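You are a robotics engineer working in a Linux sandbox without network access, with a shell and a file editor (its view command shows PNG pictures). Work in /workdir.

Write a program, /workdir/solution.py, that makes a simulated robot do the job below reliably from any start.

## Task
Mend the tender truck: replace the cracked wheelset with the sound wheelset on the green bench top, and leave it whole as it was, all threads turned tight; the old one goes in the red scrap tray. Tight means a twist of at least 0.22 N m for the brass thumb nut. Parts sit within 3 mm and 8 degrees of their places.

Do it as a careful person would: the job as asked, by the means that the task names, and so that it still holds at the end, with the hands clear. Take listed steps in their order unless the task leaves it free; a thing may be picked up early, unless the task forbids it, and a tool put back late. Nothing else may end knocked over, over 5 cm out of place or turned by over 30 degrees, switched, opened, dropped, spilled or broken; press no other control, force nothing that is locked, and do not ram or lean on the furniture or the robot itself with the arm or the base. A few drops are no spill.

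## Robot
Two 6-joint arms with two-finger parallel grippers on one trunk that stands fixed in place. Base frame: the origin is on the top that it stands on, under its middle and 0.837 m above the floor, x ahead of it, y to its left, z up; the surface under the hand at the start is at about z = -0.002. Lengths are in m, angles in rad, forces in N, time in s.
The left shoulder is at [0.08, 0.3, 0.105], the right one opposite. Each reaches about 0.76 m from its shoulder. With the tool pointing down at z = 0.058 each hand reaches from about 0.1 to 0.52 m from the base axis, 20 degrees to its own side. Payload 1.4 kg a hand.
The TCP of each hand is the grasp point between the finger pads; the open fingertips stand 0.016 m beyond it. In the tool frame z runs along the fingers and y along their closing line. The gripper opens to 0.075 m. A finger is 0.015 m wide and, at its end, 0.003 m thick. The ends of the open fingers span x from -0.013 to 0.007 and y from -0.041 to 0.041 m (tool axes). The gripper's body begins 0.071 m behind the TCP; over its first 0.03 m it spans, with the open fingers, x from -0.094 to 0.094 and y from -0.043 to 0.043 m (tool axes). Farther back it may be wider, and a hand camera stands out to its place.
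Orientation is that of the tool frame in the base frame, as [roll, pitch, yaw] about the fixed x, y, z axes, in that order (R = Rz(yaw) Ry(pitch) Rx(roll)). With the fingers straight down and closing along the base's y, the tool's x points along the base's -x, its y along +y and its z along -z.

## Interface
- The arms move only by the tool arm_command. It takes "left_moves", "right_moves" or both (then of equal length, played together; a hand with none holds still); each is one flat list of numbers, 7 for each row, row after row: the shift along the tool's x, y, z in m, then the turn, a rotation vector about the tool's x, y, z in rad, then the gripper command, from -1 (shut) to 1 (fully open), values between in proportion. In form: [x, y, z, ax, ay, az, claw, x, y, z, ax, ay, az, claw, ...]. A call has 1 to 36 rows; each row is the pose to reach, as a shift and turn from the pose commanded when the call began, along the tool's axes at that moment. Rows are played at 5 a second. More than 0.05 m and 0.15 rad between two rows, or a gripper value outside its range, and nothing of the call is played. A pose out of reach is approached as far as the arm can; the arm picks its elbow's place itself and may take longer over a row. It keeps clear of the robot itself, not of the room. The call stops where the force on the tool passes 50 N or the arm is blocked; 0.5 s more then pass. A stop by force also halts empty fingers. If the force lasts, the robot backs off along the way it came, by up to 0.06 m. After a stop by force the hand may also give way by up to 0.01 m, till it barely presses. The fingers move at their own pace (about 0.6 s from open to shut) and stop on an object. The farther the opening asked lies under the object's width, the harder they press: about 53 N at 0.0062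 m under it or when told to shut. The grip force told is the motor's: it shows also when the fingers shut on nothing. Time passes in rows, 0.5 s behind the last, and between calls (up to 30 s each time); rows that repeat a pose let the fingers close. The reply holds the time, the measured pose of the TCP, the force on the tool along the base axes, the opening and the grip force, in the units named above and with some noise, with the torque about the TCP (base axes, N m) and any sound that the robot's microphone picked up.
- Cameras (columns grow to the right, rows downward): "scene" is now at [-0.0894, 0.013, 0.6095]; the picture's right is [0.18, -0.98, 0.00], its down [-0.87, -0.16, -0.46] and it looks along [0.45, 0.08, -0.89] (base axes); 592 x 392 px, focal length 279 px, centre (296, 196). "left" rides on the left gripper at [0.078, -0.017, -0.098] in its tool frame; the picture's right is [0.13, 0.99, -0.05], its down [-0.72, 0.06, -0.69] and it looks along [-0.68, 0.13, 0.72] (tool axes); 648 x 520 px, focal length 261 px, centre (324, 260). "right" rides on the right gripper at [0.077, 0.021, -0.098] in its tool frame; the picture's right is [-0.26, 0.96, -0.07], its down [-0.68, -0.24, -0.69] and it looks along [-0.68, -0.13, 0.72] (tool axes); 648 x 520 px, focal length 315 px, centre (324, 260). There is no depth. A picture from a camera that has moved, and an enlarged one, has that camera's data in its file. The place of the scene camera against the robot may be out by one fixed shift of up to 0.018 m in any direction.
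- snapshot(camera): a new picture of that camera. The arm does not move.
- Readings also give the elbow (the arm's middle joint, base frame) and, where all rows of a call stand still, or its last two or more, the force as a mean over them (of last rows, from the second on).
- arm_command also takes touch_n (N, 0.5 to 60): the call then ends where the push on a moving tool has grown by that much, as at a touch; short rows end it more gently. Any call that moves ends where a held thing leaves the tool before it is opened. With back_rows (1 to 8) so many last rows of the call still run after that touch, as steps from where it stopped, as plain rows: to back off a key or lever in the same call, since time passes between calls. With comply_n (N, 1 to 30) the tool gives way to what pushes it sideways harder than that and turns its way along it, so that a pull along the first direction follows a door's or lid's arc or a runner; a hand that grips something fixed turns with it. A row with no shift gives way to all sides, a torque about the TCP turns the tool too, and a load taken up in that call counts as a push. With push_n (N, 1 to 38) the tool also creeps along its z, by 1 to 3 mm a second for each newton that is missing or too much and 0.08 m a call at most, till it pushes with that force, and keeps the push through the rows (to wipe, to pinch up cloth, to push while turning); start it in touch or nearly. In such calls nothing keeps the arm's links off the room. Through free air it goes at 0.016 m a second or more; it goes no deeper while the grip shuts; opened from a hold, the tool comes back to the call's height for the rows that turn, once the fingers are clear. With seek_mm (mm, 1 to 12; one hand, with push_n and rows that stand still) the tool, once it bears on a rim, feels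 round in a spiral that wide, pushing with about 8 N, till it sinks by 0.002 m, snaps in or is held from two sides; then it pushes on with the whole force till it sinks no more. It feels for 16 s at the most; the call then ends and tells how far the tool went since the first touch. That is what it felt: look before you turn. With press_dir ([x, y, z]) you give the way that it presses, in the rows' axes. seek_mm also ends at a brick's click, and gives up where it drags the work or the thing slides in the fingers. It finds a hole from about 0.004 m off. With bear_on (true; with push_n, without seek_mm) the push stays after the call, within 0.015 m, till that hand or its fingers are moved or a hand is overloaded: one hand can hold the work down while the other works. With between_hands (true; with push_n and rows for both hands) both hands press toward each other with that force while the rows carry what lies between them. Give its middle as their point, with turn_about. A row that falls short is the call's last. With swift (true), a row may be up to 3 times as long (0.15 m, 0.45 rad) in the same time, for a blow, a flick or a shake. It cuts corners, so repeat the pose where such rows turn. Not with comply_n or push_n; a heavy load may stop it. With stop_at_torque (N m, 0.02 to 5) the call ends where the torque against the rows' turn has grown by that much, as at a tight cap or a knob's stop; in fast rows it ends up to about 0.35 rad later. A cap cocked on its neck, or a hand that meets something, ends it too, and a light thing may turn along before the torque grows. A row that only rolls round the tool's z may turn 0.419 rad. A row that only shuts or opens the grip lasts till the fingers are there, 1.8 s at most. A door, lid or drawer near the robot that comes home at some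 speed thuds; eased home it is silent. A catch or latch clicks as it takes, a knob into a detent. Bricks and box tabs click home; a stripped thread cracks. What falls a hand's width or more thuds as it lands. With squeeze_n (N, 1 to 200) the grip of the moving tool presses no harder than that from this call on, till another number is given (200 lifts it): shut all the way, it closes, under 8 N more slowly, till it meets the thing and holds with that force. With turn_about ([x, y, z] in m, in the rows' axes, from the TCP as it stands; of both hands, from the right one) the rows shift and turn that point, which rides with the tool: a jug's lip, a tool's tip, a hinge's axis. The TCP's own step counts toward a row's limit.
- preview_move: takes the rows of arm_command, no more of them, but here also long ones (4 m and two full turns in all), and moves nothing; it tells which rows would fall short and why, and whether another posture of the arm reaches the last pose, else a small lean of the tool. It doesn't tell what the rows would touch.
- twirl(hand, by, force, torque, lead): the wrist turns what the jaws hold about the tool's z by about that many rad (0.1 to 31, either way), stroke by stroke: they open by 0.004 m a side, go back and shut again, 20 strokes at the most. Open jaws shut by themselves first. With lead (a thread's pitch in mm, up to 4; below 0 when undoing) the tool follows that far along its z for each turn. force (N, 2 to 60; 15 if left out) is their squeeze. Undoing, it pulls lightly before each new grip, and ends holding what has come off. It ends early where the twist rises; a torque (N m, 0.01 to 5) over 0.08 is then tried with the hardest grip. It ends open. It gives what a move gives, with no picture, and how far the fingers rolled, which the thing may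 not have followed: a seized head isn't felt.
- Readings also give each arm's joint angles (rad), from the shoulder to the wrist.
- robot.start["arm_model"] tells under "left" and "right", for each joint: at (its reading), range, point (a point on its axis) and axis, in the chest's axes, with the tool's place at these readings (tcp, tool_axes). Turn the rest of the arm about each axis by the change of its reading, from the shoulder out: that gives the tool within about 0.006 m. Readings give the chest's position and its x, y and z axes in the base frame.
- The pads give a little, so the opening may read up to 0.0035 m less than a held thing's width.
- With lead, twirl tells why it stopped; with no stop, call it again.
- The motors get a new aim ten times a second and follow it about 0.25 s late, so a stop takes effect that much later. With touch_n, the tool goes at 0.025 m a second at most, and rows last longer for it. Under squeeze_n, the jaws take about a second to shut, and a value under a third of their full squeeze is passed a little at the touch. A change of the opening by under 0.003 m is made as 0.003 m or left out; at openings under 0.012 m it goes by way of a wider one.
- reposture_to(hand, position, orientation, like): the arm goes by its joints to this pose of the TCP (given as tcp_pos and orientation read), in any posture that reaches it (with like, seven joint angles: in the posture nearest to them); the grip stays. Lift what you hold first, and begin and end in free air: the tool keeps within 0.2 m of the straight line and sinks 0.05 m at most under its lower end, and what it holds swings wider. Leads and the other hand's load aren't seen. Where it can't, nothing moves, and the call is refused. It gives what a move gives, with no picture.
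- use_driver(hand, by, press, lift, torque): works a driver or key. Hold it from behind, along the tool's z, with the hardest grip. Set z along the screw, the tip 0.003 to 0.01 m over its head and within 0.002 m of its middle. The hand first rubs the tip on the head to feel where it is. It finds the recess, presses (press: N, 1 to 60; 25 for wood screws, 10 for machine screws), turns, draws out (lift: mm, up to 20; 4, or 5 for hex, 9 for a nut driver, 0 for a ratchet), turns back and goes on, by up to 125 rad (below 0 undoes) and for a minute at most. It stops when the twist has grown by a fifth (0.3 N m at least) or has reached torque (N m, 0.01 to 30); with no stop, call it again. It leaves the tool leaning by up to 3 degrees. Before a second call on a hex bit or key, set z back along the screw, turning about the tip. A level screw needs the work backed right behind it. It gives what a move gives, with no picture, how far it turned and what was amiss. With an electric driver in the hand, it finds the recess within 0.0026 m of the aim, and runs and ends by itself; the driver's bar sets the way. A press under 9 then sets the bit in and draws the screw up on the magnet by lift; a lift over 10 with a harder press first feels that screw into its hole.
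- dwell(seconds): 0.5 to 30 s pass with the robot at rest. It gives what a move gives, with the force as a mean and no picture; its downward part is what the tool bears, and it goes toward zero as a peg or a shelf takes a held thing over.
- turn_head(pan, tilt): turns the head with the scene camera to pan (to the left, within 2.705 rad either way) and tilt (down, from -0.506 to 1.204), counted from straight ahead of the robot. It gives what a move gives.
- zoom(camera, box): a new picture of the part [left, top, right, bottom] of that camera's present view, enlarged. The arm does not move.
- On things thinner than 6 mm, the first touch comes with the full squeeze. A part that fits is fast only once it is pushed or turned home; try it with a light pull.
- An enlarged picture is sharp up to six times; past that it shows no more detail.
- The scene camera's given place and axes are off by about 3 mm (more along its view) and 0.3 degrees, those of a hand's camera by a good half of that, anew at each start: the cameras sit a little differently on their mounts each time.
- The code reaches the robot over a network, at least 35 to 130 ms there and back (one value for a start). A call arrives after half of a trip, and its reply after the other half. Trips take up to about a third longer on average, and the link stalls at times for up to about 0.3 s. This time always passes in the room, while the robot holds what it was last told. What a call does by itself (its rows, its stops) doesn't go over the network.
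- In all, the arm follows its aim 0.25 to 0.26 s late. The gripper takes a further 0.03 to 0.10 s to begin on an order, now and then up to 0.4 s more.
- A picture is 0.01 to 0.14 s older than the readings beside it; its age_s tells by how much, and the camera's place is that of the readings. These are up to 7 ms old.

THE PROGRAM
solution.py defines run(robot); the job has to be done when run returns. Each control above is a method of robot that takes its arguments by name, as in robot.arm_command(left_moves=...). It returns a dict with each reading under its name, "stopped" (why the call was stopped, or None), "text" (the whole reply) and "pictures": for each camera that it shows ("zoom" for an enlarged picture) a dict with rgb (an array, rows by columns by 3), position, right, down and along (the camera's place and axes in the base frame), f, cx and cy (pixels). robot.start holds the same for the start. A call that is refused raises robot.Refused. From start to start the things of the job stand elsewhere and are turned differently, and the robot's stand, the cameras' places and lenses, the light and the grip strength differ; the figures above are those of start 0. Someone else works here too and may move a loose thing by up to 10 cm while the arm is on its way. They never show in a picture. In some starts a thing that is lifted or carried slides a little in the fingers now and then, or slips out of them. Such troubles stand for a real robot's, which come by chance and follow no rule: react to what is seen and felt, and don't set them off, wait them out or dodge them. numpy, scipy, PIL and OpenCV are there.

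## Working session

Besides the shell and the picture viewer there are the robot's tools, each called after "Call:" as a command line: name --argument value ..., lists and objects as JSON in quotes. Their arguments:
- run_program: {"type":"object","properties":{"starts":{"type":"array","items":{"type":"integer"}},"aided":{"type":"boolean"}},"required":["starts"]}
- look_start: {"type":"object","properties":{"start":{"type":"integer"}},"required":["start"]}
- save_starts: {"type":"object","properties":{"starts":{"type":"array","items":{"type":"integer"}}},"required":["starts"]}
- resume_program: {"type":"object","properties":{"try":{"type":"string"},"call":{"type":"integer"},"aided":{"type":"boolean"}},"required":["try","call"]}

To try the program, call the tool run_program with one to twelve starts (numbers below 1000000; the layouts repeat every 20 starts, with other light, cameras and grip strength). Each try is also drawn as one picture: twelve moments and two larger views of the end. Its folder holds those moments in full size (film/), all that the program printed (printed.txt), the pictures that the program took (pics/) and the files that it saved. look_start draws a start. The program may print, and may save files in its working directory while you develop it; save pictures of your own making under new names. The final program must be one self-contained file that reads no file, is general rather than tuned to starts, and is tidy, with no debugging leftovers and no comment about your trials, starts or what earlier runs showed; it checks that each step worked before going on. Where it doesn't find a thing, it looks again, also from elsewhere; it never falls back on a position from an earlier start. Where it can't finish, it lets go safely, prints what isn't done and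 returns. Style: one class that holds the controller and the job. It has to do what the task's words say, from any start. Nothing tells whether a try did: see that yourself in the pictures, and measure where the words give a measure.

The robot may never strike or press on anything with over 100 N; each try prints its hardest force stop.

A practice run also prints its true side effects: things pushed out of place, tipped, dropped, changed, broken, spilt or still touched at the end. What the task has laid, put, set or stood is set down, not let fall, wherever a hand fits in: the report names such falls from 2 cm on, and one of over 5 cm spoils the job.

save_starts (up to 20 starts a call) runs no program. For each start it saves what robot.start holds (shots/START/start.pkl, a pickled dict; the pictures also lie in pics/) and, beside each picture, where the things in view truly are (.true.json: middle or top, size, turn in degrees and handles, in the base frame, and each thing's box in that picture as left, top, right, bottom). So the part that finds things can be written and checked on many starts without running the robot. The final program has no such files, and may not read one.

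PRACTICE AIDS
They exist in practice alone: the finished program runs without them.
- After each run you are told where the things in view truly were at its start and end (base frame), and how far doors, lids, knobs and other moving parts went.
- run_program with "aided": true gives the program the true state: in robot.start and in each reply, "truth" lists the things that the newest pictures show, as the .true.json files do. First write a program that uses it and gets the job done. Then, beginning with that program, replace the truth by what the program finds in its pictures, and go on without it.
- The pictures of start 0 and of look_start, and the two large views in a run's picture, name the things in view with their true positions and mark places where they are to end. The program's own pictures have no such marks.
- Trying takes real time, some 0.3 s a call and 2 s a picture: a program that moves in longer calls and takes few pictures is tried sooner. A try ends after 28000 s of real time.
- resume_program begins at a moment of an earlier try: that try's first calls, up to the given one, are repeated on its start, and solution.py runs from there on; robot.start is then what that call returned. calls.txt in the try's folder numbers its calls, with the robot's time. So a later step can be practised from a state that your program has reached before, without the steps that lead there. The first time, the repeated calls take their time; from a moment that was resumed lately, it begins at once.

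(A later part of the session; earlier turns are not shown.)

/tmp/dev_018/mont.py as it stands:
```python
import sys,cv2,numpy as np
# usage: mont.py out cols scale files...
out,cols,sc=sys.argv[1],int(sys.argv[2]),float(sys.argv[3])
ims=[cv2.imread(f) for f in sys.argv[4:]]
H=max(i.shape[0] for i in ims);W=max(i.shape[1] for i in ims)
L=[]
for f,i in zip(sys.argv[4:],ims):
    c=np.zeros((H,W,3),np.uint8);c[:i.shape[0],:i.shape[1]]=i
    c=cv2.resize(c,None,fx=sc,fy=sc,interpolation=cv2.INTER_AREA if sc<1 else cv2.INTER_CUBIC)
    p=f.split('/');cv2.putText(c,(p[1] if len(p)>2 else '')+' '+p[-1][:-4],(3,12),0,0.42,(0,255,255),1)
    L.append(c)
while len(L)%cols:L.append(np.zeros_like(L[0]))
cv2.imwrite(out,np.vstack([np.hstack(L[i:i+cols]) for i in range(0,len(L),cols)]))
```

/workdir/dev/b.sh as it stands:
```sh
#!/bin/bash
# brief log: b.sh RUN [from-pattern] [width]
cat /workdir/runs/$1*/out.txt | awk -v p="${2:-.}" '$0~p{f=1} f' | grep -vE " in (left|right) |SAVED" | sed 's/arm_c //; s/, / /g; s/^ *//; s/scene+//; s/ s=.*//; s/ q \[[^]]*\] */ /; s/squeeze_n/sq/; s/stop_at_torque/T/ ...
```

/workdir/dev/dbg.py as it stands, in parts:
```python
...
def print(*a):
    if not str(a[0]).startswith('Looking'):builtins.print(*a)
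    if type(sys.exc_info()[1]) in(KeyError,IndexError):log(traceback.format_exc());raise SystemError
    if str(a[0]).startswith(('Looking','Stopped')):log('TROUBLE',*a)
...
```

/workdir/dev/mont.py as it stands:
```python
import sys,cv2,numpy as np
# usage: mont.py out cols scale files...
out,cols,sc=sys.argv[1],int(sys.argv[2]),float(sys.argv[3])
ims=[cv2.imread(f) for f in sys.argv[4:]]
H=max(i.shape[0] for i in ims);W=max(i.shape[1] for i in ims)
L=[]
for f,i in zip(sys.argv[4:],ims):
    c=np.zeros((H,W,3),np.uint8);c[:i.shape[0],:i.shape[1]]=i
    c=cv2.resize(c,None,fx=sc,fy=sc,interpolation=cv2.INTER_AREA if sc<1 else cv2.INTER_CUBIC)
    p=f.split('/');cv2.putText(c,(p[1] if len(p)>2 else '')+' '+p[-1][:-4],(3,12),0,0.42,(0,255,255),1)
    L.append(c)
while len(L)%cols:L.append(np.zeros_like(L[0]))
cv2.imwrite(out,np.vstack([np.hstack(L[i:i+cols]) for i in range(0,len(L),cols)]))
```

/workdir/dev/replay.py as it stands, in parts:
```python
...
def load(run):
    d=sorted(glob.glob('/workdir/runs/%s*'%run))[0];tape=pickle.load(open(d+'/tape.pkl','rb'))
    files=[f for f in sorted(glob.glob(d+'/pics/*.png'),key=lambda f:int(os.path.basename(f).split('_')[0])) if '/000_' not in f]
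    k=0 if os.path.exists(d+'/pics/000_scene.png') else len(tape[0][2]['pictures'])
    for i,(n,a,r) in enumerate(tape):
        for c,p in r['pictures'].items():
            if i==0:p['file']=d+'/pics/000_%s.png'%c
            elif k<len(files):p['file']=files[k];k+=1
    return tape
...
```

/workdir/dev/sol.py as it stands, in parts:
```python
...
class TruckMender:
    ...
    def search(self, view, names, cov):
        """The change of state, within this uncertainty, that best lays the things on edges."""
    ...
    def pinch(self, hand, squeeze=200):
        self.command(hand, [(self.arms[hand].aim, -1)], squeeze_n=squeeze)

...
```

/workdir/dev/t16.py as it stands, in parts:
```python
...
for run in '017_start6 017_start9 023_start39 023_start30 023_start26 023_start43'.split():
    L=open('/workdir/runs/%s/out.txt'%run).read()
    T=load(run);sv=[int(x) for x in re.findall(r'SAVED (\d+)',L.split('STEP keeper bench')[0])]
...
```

Call:
run_program --starts '[40,41,42,44,45,46,47,48,49,50,51,53]' --aided true

```text
start 40: the program ran to its end; ended at 758 s after 869 calls; force stops 0; side effects: none; picture: runs/027_start40/film.png
truly, at the start (base frame, m): sound wheelset middle [0.315, 0.077, 0.052], turned -94.0 degrees; sound wheelset middle [0.167, -0.179, 0.029], turned -68.0 degrees; maple keeper plate middle [0.311, 0.019, 0.063], turned -94.0 degrees; brass thumb nut middle [0.311, 0.019, 0.075], turned -94.0 degrees; cracked wheelset middle [0.307, -0.039, 0.052], turned -94.0 degrees; red scrap tray top [0.318, 0.274, 0.002], turned -96.0 degrees; round smokebox front middle [0.36, -0.318, 0.024], turned -81.0 degrees; red scrap tray middle [0.318, 0.274, 0.012], turned -96.0 degrees; tender truck leaflet middle [0.534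, 0.057, 0.16], turned -91.0 degrees; notched wheelset holder middle [0.167, -0.179, 0.016], turned -68.0 degrees; walnut tender truck middle [0.311, 0.019, 0.042], turned -94.0 degrees; brass bell middle [0.102, -0.492, 0.028], turned -85.0 degrees; banded locomotive boiler middle [0.327, -0.677, 0.061], turned -115.0 degrees; long dowel-hole holder middle [0.11, -0.575, 0.008], turned -85.0 degrees; locomotive boiler leaflet middle [0.57, -0.686, 0.16], turned -94.0 degrees
truly, at the end (base frame, m): sound wheelset middle [0.314, 0.077, 0.052], turned -94.0 degrees; sound wheelset middle [0.308, -0.038, 0.052], turned -94.0 degrees; maple keeper plate middle [0.312, 0.019, 0.063], turned -94.0 degrees; brass thumb nut middle [0.311, 0.019, 0.075], turned -153.0 degrees; cracked wheelset middle [0.322, 0.279, 0.029], turned 55.0 degrees; red scrap tray top [0.318, 0.274, 0.002], turned -96.0 degrees; round smokebox front middle [0.36, -0.318, 0.024], turned -81.0 degrees; red scrap tray middle [0.318, 0.274, 0.012], turned -96.0 degrees; notched wheelset holder middle [0.167, -0.179, 0.016], turned -68.0 degrees; tall oak dome middle [0.107, -0.549, 0.033], turned -85.0 degrees; walnut tender truck middle [0.311, 0.019, 0.042], turned -94.0 degrees; long dowel-hole holder middle [0.11, -0.575, 0.008], turned -85.0 degrees; red headlamp middle [0.112, -0.607, 0.027], turned 6.0 degrees; tender truck leaflet middle [0.534, 0.057, 0.16], turned -91.0 degrees; banded locomotive boiler middle [0.327, -0.677, 0.061], turned -115.0 degrees
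The truck is mended, and the cracked wheelset lies in the scrap tray.

start 41: the program ran to its end; ended at 760 s after 819 calls; force stops 0; side effects: none; picture: runs/027_start41/film.png
truly, at the start (base frame, m): sound wheelset middle [0.285, 0.011, 0.046], turned -92.0 degrees; sound wheelset middle [0.177, -0.231, 0.024], turned -71.0 degrees; maple keeper plate middle [0.283, -0.043, 0.055], turned -92.0 degrees; brass thumb nut middle [0.283, -0.043, 0.067], turned -92.0 degrees; cracked wheelset middle [0.281, -0.096, 0.046], turned -92.0 degrees; red scrap tray top [0.294, 0.16, -0.001], turned -93.0 degrees; tender truck leaflet middle [0.499, -0.14, 0.122], turned -93.0 degrees; round smokebox front middle [0.288, -0.427, 0.016], turned -80.0 degrees; red scrap tray middle [0.294, 0.16, 0.008], turned -93.0 degrees; notched wheelset holder middle [0.178, -0.231, 0.012], turned -71.0 degrees; walnut tender truck middle [0.283, -0.043, 0.036], turned -92.0 degrees; brass bell middle [0.161, -0.466, 0.02], turned -92.0 degrees; tall oak dome middle [0.159, -0.517, 0.024], turned -92.0 degrees; long dowel-hole holder middle [0.158, -0.539, 0.003], turned -92.0 degrees; red headlamp middle [0.157, -0.568, 0.019], turned -2.0 degrees; banded locomotive boiler middle [0.284, -0.655, 0.047], turned -92.0 degrees
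truly, at the end (base frame, m): sound wheelset middle [0.284, 0.011, 0.046], turned -92.0 degrees; sound wheelset middle [0.281, -0.096, 0.046], turned -92.0 degrees; maple keeper plate middle [0.283, -0.043, 0.055], turned -92.0 degrees; brass thumb nut middle [0.284, -0.043, 0.067], turned -45.0 degrees; cracked wheelset middle [0.294, 0.158, 0.024], turned -94.0 degrees; red scrap tray top [0.294, 0.16, -0.001], turned -93.0 degrees; notched wheelset holder middle [0.178, -0.231, 0.012], turned -71.0 degrees; round smokebox front middle [0.288, -0.427, 0.016], turned -80.0 degrees; red scrap tray middle [0.294, 0.16, 0.008], turned -93.0 degrees; brass bell middle [0.161, -0.466, 0.02], turned -92.0 degrees; tender truck leaflet middle [0.499, -0.14, 0.122], turned -93.0 degrees; walnut tender truck middle [0.284, -0.043, 0.036], turned -92.0 degrees; long dowel-hole holder middle [0.158, -0.539, 0.003], turned -92.0 degrees; banded locomotive boiler middle [0.284, -0.655, 0.047], turned -92.0 degrees
The truck is mended, and the cracked wheelset lies in the scrap tray.

start 42: the program ran to its end; ended at 821 s after 1055 calls; force stops 0; side effects: none; picture: runs/027_start42/film.png
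truly, at the start (base frame, m): sound wheelset middle [0.332, 0.019, 0.051], turned -89.0 degrees; sound wheelset middle [0.362, -0.201, 0.028], turned -69.0 degrees; maple keeper plate middle [0.334, -0.037, 0.061], turned -89.0 degrees; brass thumb nut middle [0.334, -0.037, 0.073], turned -89.0 degrees; cracked wheelset middle [0.335, -0.093, 0.051], turned -89.0 degrees; red scrap tray top [0.327, 0.206, 0.003], turned -94.0 degrees; notched wheelset holder middle [0.362, -0.201, 0.016], turned -69.0 degrees; red scrap tray middle [0.327, 0.206, 0.012], turned -94.0 degrees; round smokebox front middle [0.459, -0.445, 0.025], turned -113.0 degrees; walnut tender truck middle [0.334, -0.037, 0.041], turned -89.0 degrees; brass bell middle [0.252, -0.549, 0.028], turned -125.0 degrees; tender truck leaflet middle [0.571, -0.025, 0.153], turned -78.0 degrees; tall oak dome middle [0.222, -0.593, 0.032], turned -125.0 degrees; long dowel-hole holder middle [0.208, -0.612, 0.008], turned -125.0 degrees; red headlamp middle [0.191, -0.636, 0.027], turned -35.0 degrees; locomotive boiler leaflet middle [0.614, -0.681, 0.153], turned -85.0 degrees
truly, at the end (base frame, m): sound wheelset middle [0.333, 0.019, 0.051], turned -89.0 degrees; sound wheelset middle [0.335, -0.093, 0.051], turned 91.0 degrees; maple keeper plate middle [0.334, -0.037, 0.061], turned -89.0 degrees; brass thumb nut middle [0.334, -0.037, 0.073], turned -65.0 degrees; cracked wheelset middle [0.333, 0.202, 0.029], turned -65.0 degrees; red scrap tray middle [0.327, 0.206, 0.012], turned -94.0 degrees; notched wheelset holder middle [0.362, -0.201, 0.016], turned -69.0 degrees; brass bell middle [0.252, -0.549, 0.028], turned -125.0 degrees; round smokebox front middle [0.459, -0.445, 0.025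], turned -113.0 degrees; tall oak dome middle [0.222, -0.593, 0.032], turned -125.0 degrees; long dowel-hole holder middle [0.208, -0.612, 0.008], turned -125.0 degrees; walnut tender truck middle [0.334, -0.037, 0.041], turned -89.0 degrees; tender truck leaflet middle [0.571, -0.025, 0.153], turned -78.0 degrees; banded locomotive boiler middle [0.403, -0.733, 0.06], turned -99.0 degrees
The truck is mended, and the cracked wheelset lies in the scrap tray.

start 44: the program ran to its end; ended at 734 s after 830 calls; force stops 0; side effects: none; picture: runs/027_start44/film.png
truly, at the start (base frame, m): sound wheelset middle [0.253, 0.028, 0.047], turned -89.0 degrees; sound wheelset middle [0.219, -0.216, 0.025], turned 72.0 degrees; maple keeper plate middle [0.254, -0.026, 0.056], turned -89.0 degrees; brass thumb nut middle [0.254, -0.026, 0.068], turned -89.0 degrees; cracked wheelset middle [0.255, -0.079, 0.047], turned -89.0 degrees; red scrap tray top [0.234, 0.202, 0.0], turned -79.0 degrees; round smokebox front middle [0.296, -0.343, 0.018], turned -64.0 degrees; notched wheelset holder middle [0.219, -0.216, 0.013], turned -108.0 degrees; red scrap tray middle [0.234, 0.202, 0.008], turned -79.0 degrees; long dowel-hole holder middle [0.187, -0.488, 0.005], turned -70.0 degrees; tender truck leaflet middle [0.464, -0.092, 0.12], turned -90.0 degrees; walnut tender truck middle [0.254, -0.026, 0.038], turned -89.0 degrees; banded locomotive boiler middle [0.331, -0.614, 0.049], turned -96.0 degrees; locomotive boiler leaflet middle [0.542, -0.632, 0.12], turned -89.0 degrees
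truly, at the end (base frame, m): sound wheelset middle [0.252, 0.028, 0.047], turned -89.0 degrees; sound wheelset middle [0.255, -0.079, 0.047], turned 90.0 degrees; maple keeper plate middle [0.254, -0.026, 0.056], turned -89.0 degrees; brass thumb nut middle [0.254, -0.026, 0.068], turned 172.0 degrees; cracked wheelset middle [0.236, 0.199, 0.025], turned -80.0 degrees; red scrap tray top [0.234, 0.202, 0.0], turned -79.0 degrees; round smokebox front middle [0.296, -0.343, 0.018], turned -64.0 degrees; notched wheelset holder middle [0.219, -0.216, 0.013], turned -108.0 degrees; red scrap tray middle [0.234, 0.202, 0.008], turned -79.0 degrees; tall oak dome middle [0.179, -0.467, 0.026], turned -70.0 degrees; long dowel-hole holder middle [0.187, -0.488, 0.005], turned -70.0 degrees; red headlamp middle [0.197, -0.516, 0.021], turned 20.0 degrees; tender truck leaflet middle [0.464, -0.092, 0.12], turned -90.0 degrees; banded locomotive boiler middle [0.331, -0.614, 0.049], turned -96.0 degrees; walnut tender truck middle [0.254, -0.026, 0.038], turned -89.0 degrees; locomotive boiler leaflet middle [0.542, -0.632, 0.12], turned -89.0 degrees
The truck is mended, and the cracked wheelset lies in the scrap tray.

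start 45: the program ran to its end; ended at 728 s after 838 calls; force stops 0; side effects: none; picture: runs/027_start45/film.png
truly, at the start (base frame, m): sound wheelset middle [0.257, 0.072, 0.052], turned -88.0 degrees; sound wheelset middle [0.175, -0.185, 0.03], turned -71.0 degrees; maple keeper plate middle [0.259, 0.016, 0.062], turned -88.0 degrees; brass thumb nut middle [0.259, 0.016, 0.075], turned -88.0 degrees; cracked wheelset middle [0.26, -0.04, 0.052], turned -88.0 degrees; red scrap tray top [0.268, 0.244, 0.003], turned -89.0 degrees; red scrap tray middle [0.268, 0.244, 0.011], turned -89.0 degrees; round smokebox front middle [0.283, -0.378, 0.022], turned -32.0 degrees; tender truck leaflet middle [0.506, 0.077, 0.128], turned -83.0 degrees; walnut tender truck middle [0.259, 0.016, 0.043], turned -88.0 degrees; notched wheelset holder middle [0.175, -0.186, 0.017], turned -71.0 degrees; brass bell middle [0.158, -0.466, 0.026], turned -103.0 degrees; locomotive boiler leaflet middle [0.566, -0.598, 0.128], turned -86.0 degrees; tall oak dome middle [0.146, -0.52, 0.03], turned -103.0 degrees; banded locomotive boiler middle [0.311, -0.636, 0.054], turned -77.0 degrees; long dowel-hole holder middle [0.14, -0.544, 0.008], turned -103.0 degrees
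truly, at the end (base frame, m): sound wheelset middle [0.256, 0.072, 0.052], turned -88.0 degrees; sound wheelset middle [0.259, -0.04, 0.052], turned -88.0 degrees; maple keeper plate middle [0.259, 0.016, 0.062], turned -89.0 degrees; brass thumb nut middle [0.259, 0.016, 0.075], turned -25.0 degrees; cracked wheelset middle [0.268, 0.239, 0.029], turned -90.0 degrees; red scrap tray top [0.268, 0.244, 0.003], turned -89.0 degrees; round smokebox front middle [0.283, -0.378, 0.022], turned -32.0 degrees; red scrap tray middle [0.268, 0.244, 0.011], turned -89.0 degrees; notched wheelset holder middle [0.175, -0.185, 0.017], turned -71.0 degrees; brass bell middle [0.158, -0.466, 0.026], turned -103.0 degrees; long dowel-hole holder middle [0.14, -0.544, 0.008], turned -103.0 degrees; walnut tender truck middle [0.259, 0.016, 0.043], turned -89.0 degrees; tender truck leaflet middle [0.506, 0.077, 0.128], turned -83.0 degrees; banded locomotive boiler middle [0.311, -0.636, 0.054], turned -77.0 degrees; locomotive boiler leaflet middle [0.566, -0.598, 0.128], turned -86.0 degrees
The truck is mended, and the cracked wheelset lies in the scrap tray.

start 46: the program ran to its end; ended at 767 s after 868 calls; force stops 0; side effects: none; picture: runs/027_start46/film.png
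truly, at the start (base frame, m): sound wheelset middle [0.336, 0.025, 0.045], turned -85.0 degrees; sound wheelset middle [0.23, -0.105, 0.024], turned 71.0 degrees; maple keeper plate middle [0.341, -0.028, 0.055], turned -85.0 degrees; brass thumb nut middle [0.341, -0.028, 0.067], turned -85.0 degrees; cracked wheelset middle [0.346, -0.081, 0.045], turned -85.0 degrees; red scrap tray top [0.314, 0.196, -0.001], turned -86.0 degrees; round smokebox front middle [0.392, -0.37, 0.019], turned -38.0 degrees; red scrap tray middle [0.314, 0.196, 0.009], turned -86.0 degrees; brass bell middle [0.294, -0.48, 0.023], turned -99.0 degrees; tall oak dome middle [0.286, -0.529, 0.027], turned -99.0 degrees; notched wheelset holder middle [0.229, -0.105, 0.012], turned -109.0 degrees; walnut tender truck middle [0.341, -0.028, 0.036], turned -85.0 degrees; tender truck leaflet middle [0.588, -0.063, 0.122], turned -88.0 degrees; long dowel-hole holder middle [0.283, -0.551, 0.004], turned -99.0 degrees; red headlamp middle [0.278, -0.579, 0.022], turned -9.0 degrees; banded locomotive boiler middle [0.447, -0.621, 0.054], turned -81.0 degrees
truly, at the end (base frame, m): sound wheelset middle [0.336, 0.025, 0.045], turned -85.0 degrees; sound wheelset middle [0.346, -0.081, 0.045], turned 95.0 degrees; maple keeper plate middle [0.341, -0.028, 0.055], turned -85.0 degrees; brass thumb nut middle [0.341, -0.028, 0.067], turned 168.0 degrees; cracked wheelset middle [0.315, 0.204, 0.024], turned -86.0 degrees; red scrap tray top [0.315, 0.196, -0.001], turned -86.0 degrees; round smokebox front middle [0.392, -0.37, 0.019], turned -38.0 degrees; red scrap tray middle [0.315, 0.196, 0.009], turned -86.0 degrees; brass bell middle [0.294, -0.48, 0.023], turned -99.0 degrees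; tall oak dome middle [0.286, -0.529, 0.027], turned -99.0 degrees; notched wheelset holder middle [0.229, -0.105, 0.012], turned -109.0 degrees; long dowel-hole holder middle [0.283, -0.551, 0.004], turned -99.0 degrees; red headlamp middle [0.278, -0.579, 0.022], turned -9.0 degrees; walnut tender truck middle [0.341, -0.028, 0.036], turned -85.0 degrees; banded locomotive boiler middle [0.447, -0.621, 0.054], turned -81.0 degrees; tender truck leaflet middle [0.588, -0.063, 0.122], turned -88.0 degrees
The truck is mended, and the cracked wheelset lies in the scrap tray.

start 47: the program ran to its end; ended at 756 s after 855 calls; force stops 0; side effects: none; picture: runs/027_start47/film.png
truly, at the start (base frame, m): sound wheelset middle [0.251, 0.06, 0.043], turned -88.0 degrees; sound wheelset middle [0.174, -0.194, 0.022], turned 105.0 degrees; maple keeper plate middle [0.253, 0.007, 0.052], turned -88.0 degrees; brass thumb nut middle [0.253, 0.007, 0.064], turned -88.0 degrees; cracked wheelset middle [0.255, -0.045, 0.043], turned -88.0 degrees; red scrap tray top [0.23, 0.224, -0.002], turned -91.0 degrees; round smokebox front middle [0.373, -0.326, 0.017], turned -102.0 degrees; red scrap tray middle [0.23, 0.224, 0.007], turned -91.0 degrees; tender truck leaflet middle [0.472, -0.045, 0.116], turned -83.0 degrees; notched wheelset holder middle [0.174, -0.194, 0.01], turned -75.0 degrees; locomotive boiler leaflet middle [0.506, -0.594, 0.116], turned -77.0 degrees; red headlamp middle [0.17, -0.505, 0.019], turned 56.0 degrees; tall oak dome middle [0.13, -0.474, 0.025], turned -38.0 degrees; long dowel-hole holder middle [0.147, -0.488, 0.002], turned -38.0 degrees; walnut tender truck middle [0.253, 0.007, 0.034], turned -88.0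 degrees; banded locomotive boiler middle [0.305, -0.621, 0.049], turned -93.0 degrees
truly, at the end (base frame, m): sound wheelset middle [0.251, 0.06, 0.043], turned -88.0 degrees; sound wheelset middle [0.253, -0.044, 0.043], turned 92.0 degrees; maple keeper plate middle [0.252, 0.008, 0.052], turned -88.0 degrees; brass thumb nut middle [0.253, 0.008, 0.064], turned -154.0 degrees; cracked wheelset middle [0.232, 0.22, 0.022], turned -90.0 degrees; red scrap tray top [0.23, 0.224, -0.002], turned -91.0 degrees; round smokebox front middle [0.373, -0.326, 0.017], turned -102.0 degrees; red scrap tray middle [0.23, 0.224, 0.007], turned -91.0 degrees; notched wheelset holder middle [0.174, -0.194, 0.01], turned -75.0 degrees; red headlamp middle [0.17, -0.505, 0.019], turned 56.0 degrees; brass bell middle [0.09, -0.444, 0.02], turned -38.0 degrees; long dowel-hole holder middle [0.147, -0.488, 0.002], turned -38.0 degrees; banded locomotive boiler middle [0.305, -0.621, 0.049], turned -93.0 degrees; walnut tender truck middle [0.253, 0.008, 0.034], turned -88.0 degrees; tender truck leaflet middle [0.472, -0.045, 0.116], turned -83.0 degrees; locomotive boiler leaflet middle [0.506, -0.594, 0.116], turned -77.0 degrees
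The truck is mended, and the cracked wheelset lies in the scrap tray.

start 48: the program ran to its end; ended at 1514 s after 1842 calls; force stops 0; side effects: none; picture: runs/027_start48/film.png
truly, at the start (base frame, m): sound wheelset middle [0.29, 0.134, 0.049], turned -84.0 degrees; sound wheelset middle [0.163, -0.105, 0.027], turned 85.0 degrees; maple keeper plate middle [0.295, 0.081, 0.058], turned -84.0 degrees; brass thumb nut middle [0.295, 0.081, 0.07], turned -84.0 degrees; cracked wheelset middle [0.301, 0.028, 0.049], turned -84.0 degrees; red scrap tray top [0.279, 0.277, 0.002], turned -87.0 degrees; round smokebox front middle [0.439, -0.269, 0.019], turned -134.0 degrees; brass bell middle [0.326, -0.338, 0.022], turned -110.0 degrees; tender truck leaflet middle [0.489, 0.224, 0.11], turned -79.0 degrees; tall oak dome middle [0.309, -0.385, 0.026], turned -110.0 degrees; long dowel-hole holder middle [0.301, -0.405, 0.006], turned -110.0 degrees; red scrap tray middle [0.279, 0.277, 0.01], turned -87.0 degrees; red headlamp middle [0.291, -0.432, 0.021], turned -20.0 degrees; banded locomotive boiler middle [0.406, -0.509, 0.048], turned -97.0 degrees; walnut tender truck middle [0.295, 0.081, 0.04], turned -84.0 degrees; locomotive boiler leaflet middle [0.626, -0.481, 0.11], turned -84.0 degrees
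truly, at the end (base frame, m): sound wheelset middle [0.29, 0.134, 0.049], turned -84.0 degrees; sound wheelset middle [0.3, 0.028, 0.049], turned 95.0 degrees; maple keeper plate middle [0.296, 0.081, 0.058], turned -84.0 degrees; brass thumb nut middle [0.295, 0.081, 0.07], turned 76.0 degrees; cracked wheelset middle [0.279, 0.286, 0.027], turned -56.0 degrees; brass bell middle [0.326, -0.338, 0.022], turned -110.0 degrees; tall oak dome middle [0.309, -0.385, 0.026], turned -110.0 degrees; red scrap tray middle [0.279, 0.277, 0.01], turned -87.0 degrees; red headlamp middle [0.291, -0.432, 0.021], turned -20.0 degrees; long dowel-hole holder middle [0.301, -0.405, 0.006], turned -110.0 degrees; round smokebox front middle [0.439, -0.269, 0.019], turned -134.0 degrees; tender truck leaflet middle [0.489, 0.224, 0.11], turned -79.0 degrees; banded locomotive boiler middle [0.406, -0.509, 0.048], turned -97.0 degrees; notched wheelset holder middle [0.163, -0.105, 0.015], turned -95.0 degrees; walnut tender truck middle [0.295, 0.081, 0.04], turned -84.0 degrees; short dowel-hole holder middle [0.29, -0.627, 0.006], turned -84.0 degrees
The truck is mended, and the cracked wheelset lies in the scrap tray.

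start 49: the program ran to its end; ended at 799 s after 892 calls; force stops 0; side effects: none; picture: runs/027_start49/film.png
truly, at the start (base frame, m): sound wheelset middle [0.302, 0.056, 0.05], turned -88.0 degrees; sound wheelset middle [0.228, -0.247, 0.027], turned -119.0 degrees; maple keeper plate middle [0.304, 0.0, 0.06], turned -88.0 degrees; brass thumb nut middle [0.304, 0.0, 0.072], turned -88.0 degrees; cracked wheelset middle [0.306, -0.055, 0.05], turned -88.0 degrees; red scrap tray top [0.291, 0.232, 0.002], turned -88.0 degrees; round smokebox front middle [0.351, -0.336, 0.023], turned -131.0 degrees; red scrap tray middle [0.291, 0.232, 0.012], turned -88.0 degrees; notched wheelset holder middle [0.228, -0.248, 0.015], turned -119.0 degrees; banded locomotive boiler middle [0.346, -0.598, 0.062], turned -98.0 degrees; tall oak dome middle [0.198, -0.533, 0.033], turned -108.0 degrees; walnut tender truck middle [0.304, 0.0, 0.04], turned -88.0 degrees; tender truck leaflet middle [0.537, 0.005, 0.139], turned -79.0 degrees; locomotive boiler leaflet middle [0.588, -0.589, 0.139], turned -89.0 degrees; long dowel-hole holder middle [0.19, -0.556, 0.007], turned -108.0 degrees; red headlamp middle [0.181, -0.585, 0.027], turned -18.0 degrees
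truly, at the end (base frame, m): sound wheelset middle [0.302, 0.056, 0.05], turned -88.0 degrees; sound wheelset middle [0.306, -0.055, 0.05], turned -88.0 degrees; maple keeper plate middle [0.304, 0.0, 0.06], turned -89.0 degrees; brass thumb nut middle [0.304, 0.0, 0.072], turned -31.0 degrees; cracked wheelset middle [0.298, 0.234, 0.028], turned -89.0 degrees; round smokebox front middle [0.351, -0.336, 0.023], turned -131.0 degrees; notched wheelset holder middle [0.228, -0.247, 0.015], turned -119.0 degrees; red scrap tray middle [0.291, 0.232, 0.012], turned -88.0 degrees; brass bell middle [0.215, -0.481, 0.028], turned -108.0 degrees; tall oak dome middle [0.198, -0.533, 0.033], turned -108.0 degrees; long dowel-hole holder middle [0.19, -0.556, 0.007], turned -108.0 degrees; banded locomotive boiler middle [0.346, -0.598, 0.062], turned -98.0 degrees; walnut tender truck middle [0.304, 0.0, 0.04], turned -88.0 degrees; tender truck leaflet middle [0.537, 0.005, 0.139], turned -79.0 degrees; locomotive boiler leaflet middle [0.588, -0.589, 0.139], turned -89.0 degrees
The truck is mended, and the cracked wheelset lies in the scrap tray.

start 50: the program ran to its end; ended at 783 s after 872 calls; force stops 0; side effects: none; picture: runs/027_start50/film.png
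truly, at the start (base frame, m): sound wheelset middle [0.345, 0.072, 0.055], turned -86.0 degrees; sound wheelset middle [0.352, -0.251, 0.031], turned -112.0 degrees; maple keeper plate middle [0.35, 0.014, 0.065], turned -86.0 degrees; brass thumb nut middle [0.35, 0.014, 0.078], turned -86.0 degrees; cracked wheelset middle [0.354, -0.044, 0.055], turned -86.0 degrees; red scrap tray top [0.315, 0.256, 0.004], turned -86.0 degrees; notched wheelset holder middle [0.351, -0.252, 0.018], turned -112.0 degrees; red scrap tray middle [0.315, 0.256, 0.013], turned -86.0 degrees; round smokebox front middle [0.398, -0.414, 0.024], turned -32.0 degrees; brass bell middle [0.268, -0.529, 0.028], turned -100.0 degrees; walnut tender truck middle [0.35, 0.014, 0.045], turned -86.0 degrees; tender truck leaflet middle [0.611, -0.057, 0.138], turned -88.0 degrees; tall oak dome middle [0.258, -0.585, 0.033], turned -100.0 degrees; long dowel-hole holder middle [0.254, -0.609, 0.009], turned -100.0 degrees; red headlamp middle [0.248, -0.641, 0.027], turned -10.0 degrees; banded locomotive boiler middle [0.452, -0.689, 0.059], turned -92.0 degrees
truly, at the end (base frame, m): sound wheelset middle [0.346, 0.071, 0.055], turned -86.0 degrees; sound wheelset middle [0.356, -0.044, 0.055], turned -86.0 degrees; maple keeper plate middle [0.35, 0.013, 0.065], turned -86.0 degrees; brass thumb nut middle [0.35, 0.013, 0.078], turned -125.0 degrees; cracked wheelset middle [0.321, 0.256, 0.031], turned -56.0 degrees; notched wheelset holder middle [0.351, -0.252, 0.018], turned -112.0 degrees; red scrap tray middle [0.315, 0.256, 0.013], turned -86.0 degrees; round smokebox front middle [0.398, -0.414, 0.024], turned -32.0 degrees; brass bell middle [0.268, -0.529, 0.028], turned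 -100.0 degrees; tall oak dome middle [0.258, -0.585, 0.033], turned -100.0 degrees; long dowel-hole holder middle [0.254, -0.609, 0.009], turned -100.0 degrees; walnut tender truck middle [0.35, 0.013, 0.045], turned -86.0 degrees; tender truck leaflet middle [0.611, -0.057, 0.138], turned -88.0 degrees; banded locomotive boiler middle [0.452, -0.689, 0.059], turned -92.0 degrees
The truck is mended, and the cracked wheelset lies in the scrap tray.

start 51: the program ran to its end; ended at 665 s after 768 calls; force stops 0; side effects: none; picture: runs/027_start51/film.png
truly, at the start (base frame, m): sound wheelset middle [0.27, 0.025, 0.045], turned -84.0 degrees; sound wheelset middle [0.298, -0.22, 0.023], turned -122.0 degrees; maple keeper plate middle [0.275, -0.028, 0.054], turned -84.0 degrees; brass thumb nut middle [0.275, -0.028, 0.066], turned -84.0 degrees; cracked wheelset middle [0.28, -0.081, 0.045], turned -84.0 degrees; red scrap tray top [0.256, 0.199, -0.002], turned -93.0 degrees; round smokebox front middle [0.365, -0.351, 0.018], turned -43.0 degrees; notched wheelset holder middle [0.297, -0.22, 0.011], turned -122.0 degrees; red scrap tray middle [0.256, 0.199, 0.006], turned -93.0 degrees; brass bell middle [0.206, -0.495, 0.022], turned -100.0 degrees; tender truck leaflet middle [0.511, -0.02, 0.123], turned -91.0 degrees; walnut tender truck middle [0.275, -0.028, 0.035], turned -84.0 degrees; tall oak dome middle [0.197, -0.548, 0.026], turned -100.0 degrees; banded locomotive boiler middle [0.362, -0.647, 0.052], turned -84.0 degrees; long dowel-hole holder middle [0.193, -0.572, 0.003], turned -100.0 degrees; locomotive boiler leaflet middle [0.575, -0.614, 0.123], turned -70.0 degrees
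truly, at the end (base frame, m): sound wheelset middle [0.269, 0.025, 0.045], turned -84.0 degrees; sound wheelset middle [0.281, -0.081, 0.045], turned -85.0 degrees; maple keeper plate middle [0.275, -0.029, 0.054], turned -84.0 degrees; brass thumb nut middle [0.275, -0.028, 0.066], turned 29.0 degrees; cracked wheelset middle [0.255, 0.192, 0.023], turned -93.0 degrees; red scrap tray top [0.256, 0.199, -0.002], turned -93.0 degrees; round smokebox front middle [0.365, -0.351, 0.018], turned -43.0 degrees; notched wheelset holder middle [0.297, -0.22, 0.011], turned -122.0 degrees; red scrap tray middle [0.256, 0.199, 0.006], turned -93.0 degrees; brass bell middle [0.206, -0.495, 0.022], turned -100.0 degrees; tall oak dome middle [0.197, -0.548, 0.026], turned -100.0 degrees; long dowel-hole holder middle [0.193, -0.572, 0.003], turned -100.0 degrees; walnut tender truck middle [0.275, -0.028, 0.035], turned -84.0 degrees; banded locomotive boiler middle [0.362, -0.647, 0.052], turned -84.0 degrees; tender truck leaflet middle [0.511, -0.02, 0.123], turned -91.0 degrees; locomotive boiler leaflet middle [0.575, -0.614, 0.123], turned -70.0 degrees
The truck is mended, and the cracked wheelset lies in the scrap tray.

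start 53: the program ran to its end; ended at 1276 s after 1581 calls; force stops 0; side effects: none; picture: runs/027_start53/film.png
truly, at the start (base frame, m): sound wheelset middle [0.207, -0.032, 0.051], turned -93.0 degrees; sound wheelset middle [0.253, -0.319, 0.028], turned -63.0 degrees; maple keeper plate middle [0.204, -0.09, 0.062], turned -93.0 degrees; brass thumb nut middle [0.204, -0.09, 0.075], turned -93.0 degrees; cracked wheelset middle [0.2, -0.148, 0.051], turned -93.0 degrees; red scrap tray top [0.223, 0.16, 0.001], turned -81.0 degrees; notched wheelset holder middle [0.254, -0.319, 0.015], turned -63.0 degrees; round smokebox front middle [0.285, -0.446, 0.023], turned -85.0 degrees; tender truck leaflet middle [0.464, -0.151, 0.154], turned -96.0 degrees; red scrap tray middle [0.223, 0.16, 0.011], turned -81.0 degrees; walnut tender truck middle [0.204, -0.09, 0.041], turned -93.0 degrees; brass bell middle [0.038, -0.618, 0.028], turned -99.0 degrees
truly, at the end (base frame, m): sound wheelset middle [0.208, -0.032, 0.051], turned -94.0 degrees; sound wheelset middle [0.199, -0.148, 0.051], turned 86.0 degrees; maple keeper plate middle [0.204, -0.09, 0.062], turned -94.0 degrees; brass thumb nut middle [0.204, -0.09, 0.075], turned 84.0 degrees; cracked wheelset middle [0.22, 0.168, 0.028], turned -51.0 degrees; red scrap tray top [0.223, 0.16, 0.001], turned -81.0 degrees; notched wheelset holder middle [0.253, -0.319, 0.015], turned -63.0 degrees; round smokebox front middle [0.285, -0.446, 0.023], turned -85.0 degrees; red scrap tray middle [0.223, 0.16, 0.011], turned -81.0 degrees; tender truck leaflet middle [0.464, -0.151, 0.154], turned -96.0 degrees; walnut tender truck middle [0.204, -0.09, 0.041], turned -94.0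 degrees; brass bell middle [0.038, -0.618, 0.028], turned -99.0 degrees; tall oak dome middle [0.029, -0.676, 0.033], turned -99.0 degrees
The truck is mended, and the cracked wheelset lies in the scrap tray.
```

```bash
cd /workdir/dev && python3 sm.py 027
```

```text
start40 |und@19 |nut>be@144 |kee>be@270 |cra>tr@334 |spa>tr@386 |kee>tr@463 |nut>tr@565 |tig@739 real 991 s
start41 |und@19 |nut>be@144 |kee>be@280 |cra>tr@346 |spa>tr@406 |kee>tr@464 |nut>tr@565 |tig@680 real 951 s
start42 |und@19 |nut>be@153 |kee>be@263 |cra>tr@324 |spa>tr@384 |kee>tr@459 |nut>tr@560 LEFT@686 TROUBLE@686(nut has slipped out) ->None |nut>tr@688 slide@823[-0.7,-0.1,3.0,-3.1,-2.1,0.0] |tig@840 real 1060 s
start44 |und@19 |nut>be@144 |kee>be@277 |cra>tr@344 |spa>tr@403 slide@444[1.1,0.8,1.7,0.0,-3.4,-359.5] |kee>tr@470 |nut>tr@575 |tig@697 real 943 s
start45 |und@19 |nut>be@150 |kee>be@289 |cra>tr@355 |spa>tr@410 |kee>tr@490 |nut>tr@599 |tig@714 real 920 s
start46 |und@19 |nut>be@156 |kee>be@275 |cra>tr@340 |spa>tr@401 |kee>tr@468 |nut>tr@580 |tig@726 real 988 s
start47 |und@33 |nut>be@167 |kee>be@304 |cra>tr@372 |spa>tr@428 |kee>tr@496 |nut>tr@598 |tig@740 real 1020 s
start48 |und@21 |nut>be@158 |kee>be@288 |cra>tr@352 |spa>tr@407 |kee>tr@479 |nut>tr@581 TROUBLE@722(nut is not where) ->None |nut>tr@736 TROUBLE@873(nut lies otherwise than) ->None |nut>tr@887 TROUBLE@991(nut lies otherwise than) ->None |nut>tr@1004 TROUBLE@1138(hand could move the) ->None |nut>tr@1150 TROUBLE@1271(nut lies otherwise than) ->None |nut>tr@1282 TROUBLE@1411(nut is not where) ->None |nut>tr@1414 TROUBLE@1507(nut lies otherwise than) ->None |nut>tr@1510 |tig@1664 real 1788 s
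start49 |und@19 |nut>be@153 |kee>be@280 |cra>tr@344 |spa>tr@403 |kee>tr@470 |nut>tr@569 |tig@687 real 1091 s
start50 |und@19 |nut>be@159 |kee>be@264 |cra>tr@322 |spa>tr@376 |kee>tr@444 |nut>tr@543 |tig@698 real 995 s
start51 |und@19 |nut>be@135 |kee>be@272 |cra>tr@339 |spa>tr@400 |kee>tr@459 |nut>tr@561 |tig@650 real 860 s
start53 |und@21 |nut>be@161 |kee>be@292 LEFT@346 TROUBLE@346(keeper has slipped out) ->None |kee>be@348 REACH@366 MEET@366 TROUBLE@368(hand could move the) ->None |kee>be@370 REACH@431 MEET@431 REACH@434 MEET@434 REACH@437 MEET@437 REACH@440 MEET@440 TROUBLE@440(fingers do not get) ->None |kee>be@443 TROUBLE@512(fingers do not get) ->None |kee>be@516 TROUBLE@583(fingers do not get) ->None |kee>be@587 TROUBLE@655(fingers do not get) ->None |kee>be@659 TROUBLE@730(fingers do not get) ->None |kee>be@734 TROUBLE@802(fingers do not get) ->None |kee>be@806 TROUBLE@874(fingers do not get) ->None |kee>be@878 TROUBLE@948(fingers do not get) ->None |kee>be@952 |cra>tr@1040 |spa>tr@1102 |kee>tr@1166 LEFT@1227 TROUBLE@1227(keeper has slipped out) ->None |kee>tr@1230 TROUBLE@1283(keeper lies otherwise than) ->None |kee>tr@1288 slide@1356[-0.1,0.0,2.2,-0.6,-0.2,0.2] |nut>tr@1379 |tig@1450 real 1524 s
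```

```bash
cd /workdir/dev; ./b.sh 027_start48 "STEP nut truck" 135 | awk '/STEP tighten/{c++} c<1' | grep -vE "^[0-9]|STEP" | head -75
```

```text
PLAN nut truck left tips [-0.0 0.0 3.4] head -90.0 tilt 0.0 goal [294.5 80.9 70.9] 36.2 1.0s 109
fit@697 left nut=0.91
nut [78.5 -182.5 -54.9] [-0.2 0.0 29.8] | true [0.117 -0.018 0.006] -147.0 0 err [7.9 2.8 2.1]
fit@700 left nut=0.88
nut [79.0 -182.5 -54.9] [-0.2 0.0 29.8] | true [0.117 -0.018 0.006] -147.0 0 err [8.0 2.3 2.2]
fit@703 left nut=0.86
nut [79.7 -182.8 -54.8] [-0.2 0.0 29.8] | true [0.117 -0.018 0.006] -147.0 0 err [7.7 1.6 2.2]
fit@706 left nut=0.74
nut [80.1 -183.1 -54.8] [-0.2 0.0 29.8] | true [0.117 -0.018 0.006] -147.0 0 err [7.5 1.1 2.3]
fit@710 left nut=0.74
nut [79.4 -181.6 -48.9] [0.4 1.1 83.8] | true [0.118 -0.017 0.012] -147.0 1 err [7.9 0.9 2.0]
fit@713 left jig=0.91 truck=0.64 nut=0.78 keeper=0.90 sound=0.79 spare=0.75
nut [-2.0 -2.4 33.9] [0.5 -0.4 120.1] | true [0.291 0.084 0.097] -111.0 1 err [0.7 -1.5 -0.9]
fit@716 left jig=0.92 truck=0.67 nut=0.80 keeper=0.90 sound=0.78 spare=0.76
nut [-0.0 0.6 21.1] [0.2 0.2 120.1] | true [0.294 0.083 0.084] -111.0 1 err [0.9 -2.1 -0.3]
fit@719 left jig=0.92 truck=0.66 nut=0.81 keeper=0.91 sound=0.79 spare=0.77
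nut [-0.4 0.4 17.1] [0.1 -0.2 120.1] | true [0.294 0.083 0.08] -111.0 1 err [0.6 -1.7 -0.4]
fit@724 left jig=0.92 truck=0.68 nut=0.23 keeper=0.86 sound=0.76 spare=0.76
fit@724 left jig=0.92 truck=0.68 nut=0.23 keeper=0.86 sound=0.76 spare=0.76
fit@724 left+scene jig=0.92 truck=0.67 nut=0.23 keeper=0.86 sound=0.76 spare=0.77
fit@724 left nut=0.26
fit@724 left+scene nut=0.27
nut [-0.2 -0.0 14.7] [-0.1 -0.1 -0.0] | true [0.286 0.104 0.076] -171.0 90 err [8.4 -22.9 1.2]
TROUBLE Looking again: the nut is not where it was.
fit@726 scene nut=0.11
fit@727 scene nut=0.12
hunt@730 scene nut 0.71 [281.3 95.2 84.3] 86.4
hunt@731 scene nut 0.41 [333.0 -342.2 0.9] 0.1
hunt@731 scene nut 0.55 [339.5 -347.3 -1.4] 39.1
hunt@732 scene nut 0.22 [277.6 -513.5 -2.4] 0.2
hunt@732 scene nut 0.49 [250.7 -482.1 45.7] 93.3
hunt@734 left nut 0.60 [280.7 102.5 60.7] 18.4
hunt@737 right nut 0.69 [281.1 102.6 71.2] 27.4
fit@738 scene nut=0.73
fit@739 scene nut=0.72
fit@740 scene nut=0.68
fit@741 scene nut=0.70
REGAINED None
nut [-33.8 -13.2 30.6] [-109.7 31.3 -100.1] | true [0.286 0.104 0.076] -171.0 90 err [-6.7 1.3 9.0]
PLAN nut bench right tips [-2.0 0.0 8.8] head 0.0 tilt 54.0 goal [305.0 -105.0 2.9] -23.9 0.3s 11
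fit@757 right jig=0.91 truck=0.69 nut=0.56 keeper=0.90 sound=0.77 spare=0.83
fit@757 right jig=0.91 truck=0.69 nut=0.53 keeper=0.90 sound=0.77 spare=0.83
fit@757 right+scene jig=0.91 truck=0.70 nut=0.50 keeper=0.90 sound=0.77 spare=0.83
fit@757 right nut=0.62
fit@757 right+scene nut=0.67
nut [-31.4 -8.1 23.9] [-108.2 31.7 -102.0] | true [0.286 0.104 0.076] -171.0 90 err [-1.5 -0.6 2.6]
fit@760 right jig=0.91 truck=0.72 nut=0.75 keeper=0.88 sound=0.76 spare=0.78
nut [-31.7 -7.5 23.2] [-107.8 32.2 -102.8] | true [0.286 0.104 0.076] -171.0 90 err [-1.0 -0.2 2.1]
fit@763 right jig=0.91 truck=0.69 nut=0.76 keeper=0.90 sound=0.74 spare=0.76
nut [-33.9 -7.4 22.5] [-107.2 32.3 -103.5] | true [0.286 0.104 0.076] -171.0 90 err [-1.3 1.9 1.6]
fit@766 right jig=0.92 truck=0.73 nut=0.80 keeper=0.92 sound=0.76 spare=0.75
nut [-35.0 -7.3 22.3] [-106.7 32.4 -104.0] | true [0.286 0.104 0.076] -171.0 90 err [-1.3 2.9 1.4]
fit@770 right jig=0.90 truck=0.70 nut=0.77 keeper=0.90 sound=0.75 spare=0.76
nut [-33.3 -8.6 28.5] [-126.4 -4.0 -125.5] | true [0.285 0.102 0.082] -171.0 91 err [-1.3 3.2 1.5]
fit@773 right nut=0.68
fit@784 right nut=0.58
fit@784 right nut=0.60
fit@784 right+scene nut=0.60
fit@784 right nut=0.62
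nut [189.3 -14.4 -54.1] [9.0 -16.1 59.5] | true [0.302 -0.105 0.006] 27.0 180 err [-3.4 0.4 3.0]
PLAN nut truck left tips [0.0 -0.0 3.4] head -60.0 tilt 0.0 goal [294.7 80.9 70.6] 6.1 0.9s 83
fit@872 left nut=0.57
fit@872 left nut=0.57
fit@872 left+scene nut=0.56
fit@872 left nut=0.58
fit@872 left+scene nut=0.57
nut [189.1 -14.6 -54.2] [9.0 -16.4 59.5] | true [0.302 -0.105 0.006] 27.0 180 err [-3.6 0.5 2.9]
fit@875 left nut=0.56
fit@875 left nut=0.55
fit@875 left+scene nut=0.54
fit@875 left nut=0.46
fit@875 left+scene nut=0.56
nut [189.3 -14.5 -54.3] [9.1 -16.6 59.5] | true [0.302 -0.105 0.006] 27.0 180 err [-3.5 0.3 2.8]
TROUBLE Looking again: the nut lies otherwise than it seemed.
fit@877 scene nut=0.08
```

```bash
cd /workdir/dev && cat > ins.py <<'E'
# last in-hand estimate vs first seated estimate, per insertion: python3 ins.py nut 027 023
import sys,glob,re
name=sys.argv[1]
for run in sys.argv[2:]:
  for d in sorted(glob.glob('/workdir/runs/%s*'%run)):
    for part in open(d+'/out.txt').read().split('PLAN %s truck '%name)[1:]:
        part=re.split('STEP|TROUBLE|PLAN',part)[0];L=part.split('\n')
        k=[i for i,l in enumerate(L) if 'squeeze_n' in l]
        if len(k)<2:continue
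        g=lambda M:[re.search(r'\[.*?\]',l)[0].replace(',','') for l in M if ' %s in truck'%name in l]
        a=g(L[k[0]:k[1]]);n=re.findall(r'fit@(\d+)','\n'.join(L[:k[1]]))[-1]
        print(d[-11:],L[0].split()[0],re.search('head.*tilt \S+',L[0])[0],len(a),*a[-2:],'->',g(L[k[1]:])[0],n)
E
python3 ins.py nut 027 023; cd ../runs/027_start48; python3 ../../dev/mont.py /tmp/a.png 2 0.9 f719_0s.jpg f719_1l.jpg
```

```text
027_start40 left head -60.0 tilt 0.0 22 [-0.8 0.5 18.5] [0.6 2.0 13.2] -> [0.0 0.1 15.2] 736
027_start41 right head 90.0 tilt 0.0 4 [-0.4 -0.2 21.1] [-0.1 0.0 15.0] -> [-0.0 0.0 15.8] 677
027_start42 right head 90.0 tilt 0.0 6 [-0.4 1.1 22.6] [-0.3 0.9 14.8] -> [-0.0 -0.0 15.4] 837
027_start44 right head 90.0 tilt 0.0 5 [0.3 0.0 20.9] [0.1 -0.0 15.5] -> [0.0 0.0 15.8] 694
027_start45 left head -90.0 tilt 0.0 4 [0.1 0.3 20.4] [0.2 0.3 14.9] -> [0.0 0.1 15.1] 711
027_start46 right head 90.0 tilt 0.0 5 [-0.2 0.5 22.8] [-0.2 0.3 14.7] -> [-0.0 0.0 15.3] 723
027_start47 right head 90.0 tilt 0.0 6 [0.0 0.2 21.3] [0.1 0.3 14.4] -> [-0.0 0.1 14.6] 737
027_start48 left head -90.0 tilt 0.0 4 [-0.0 0.6 21.1] [-0.4 0.4 17.1] -> [-0.2 -0.0 14.7] 719
027_start48 right head 90.0 tilt 0.0 6 [-0.3 -0.3 24.3] [0.3 0.6 15.6] -> [-0.0 0.0 16.1] 1661
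027_start49 right head 90.0 tilt 0.0 4 [-0.0 0.2 21.8] [0.1 0.4 14.8] -> [0.0 0.1 15.1] 684
027_start50 left head -60.0 tilt 0.0 4 [-0.4 0.1 20.8] [0.6 -0.4 14.1] -> [-0.1 0.0 15.3] 695
027_start51 right head 90.0 tilt 0.0 5 [0.4 0.4 22.5] [-0.0 0.2 14.2] -> [0.0 0.0 14.7] 647
027_start53 right head 90.0 tilt 0.0 9 [-0.2 0.3 23.1] [-0.3 0.3 15.1] -> [-0.0 0.0 15.3] 1447
023_start22 right head 60.0 tilt 0.0 5 [0.0 0.5 22.8] [-0.4 0.6 14.5] -> [-0.1 0.0 15.3] 687
023_start26 right head 90.0 tilt 0.0 6 [0.5 0.2 23.2] [-0.2 0.7 14.4] -> [-0.0 0.0 15.1] 682
023_start27 right head 0.0 tilt 0.0 6 [0.0 0.6 19.5] [-0.2 0.4 14.3] -> [-0.1 0.1 14.5] 962
023_start29 right head 30.0 tilt 0.0 6 [0.0 0.5 22.4] [-0.2 0.6 14.9] -> [-0.1 0.1 15.2] 744
023_start30 left head -60.0 tilt 8.0 5 [0.2 0.4 21.8] [0.3 0.1 14.9] -> [0.0 0.0 15.4] 693
023_start32 left head -90.0 tilt 0.0 4 [0.3 0.2 20.8] [0.4 0.6 14.3] -> [-0.0 0.1 15.0] 679
023_start34 left head -90.0 tilt 0.0 6 [-0.1 0.1 22.9] [-0.5 1.0 14.0] -> [0.0 0.1 15.2] 643
023_start37 right head 60.0 tilt 0.0 4 [0.1 -0.5 22.1] [0.0 0.9 14.8] -> [-0.0 0.1 15.3] 674
023_start38 left head -60.0 tilt 8.0 6 [0.3 0.3 20.8] [0.2 0.4 14.8] -> [-0.0 0.1 15.2] 689
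023_start39 right head 90.0 tilt 0.0 4 [0.2 -0.1 20.5] [-0.4 0.5 14.8] -> [-0.1 0.1 15.4] 698
023_start43 right head 90.0 tilt 0.0 6 [-0.5 -0.2 22.4] [-0.6 0.5 14.8] -> [-0.0 0.1 15.5] 669/workdir/dev/ins.py:12: SyntaxWarning: invalid escape sequence '\S'
  print(d[-11:],L[0].split()[0],re.search('head.*tilt \S+',L[0])[0],len(a),*a[-2:],'->',g(L[k[1]:])[0],n)
```

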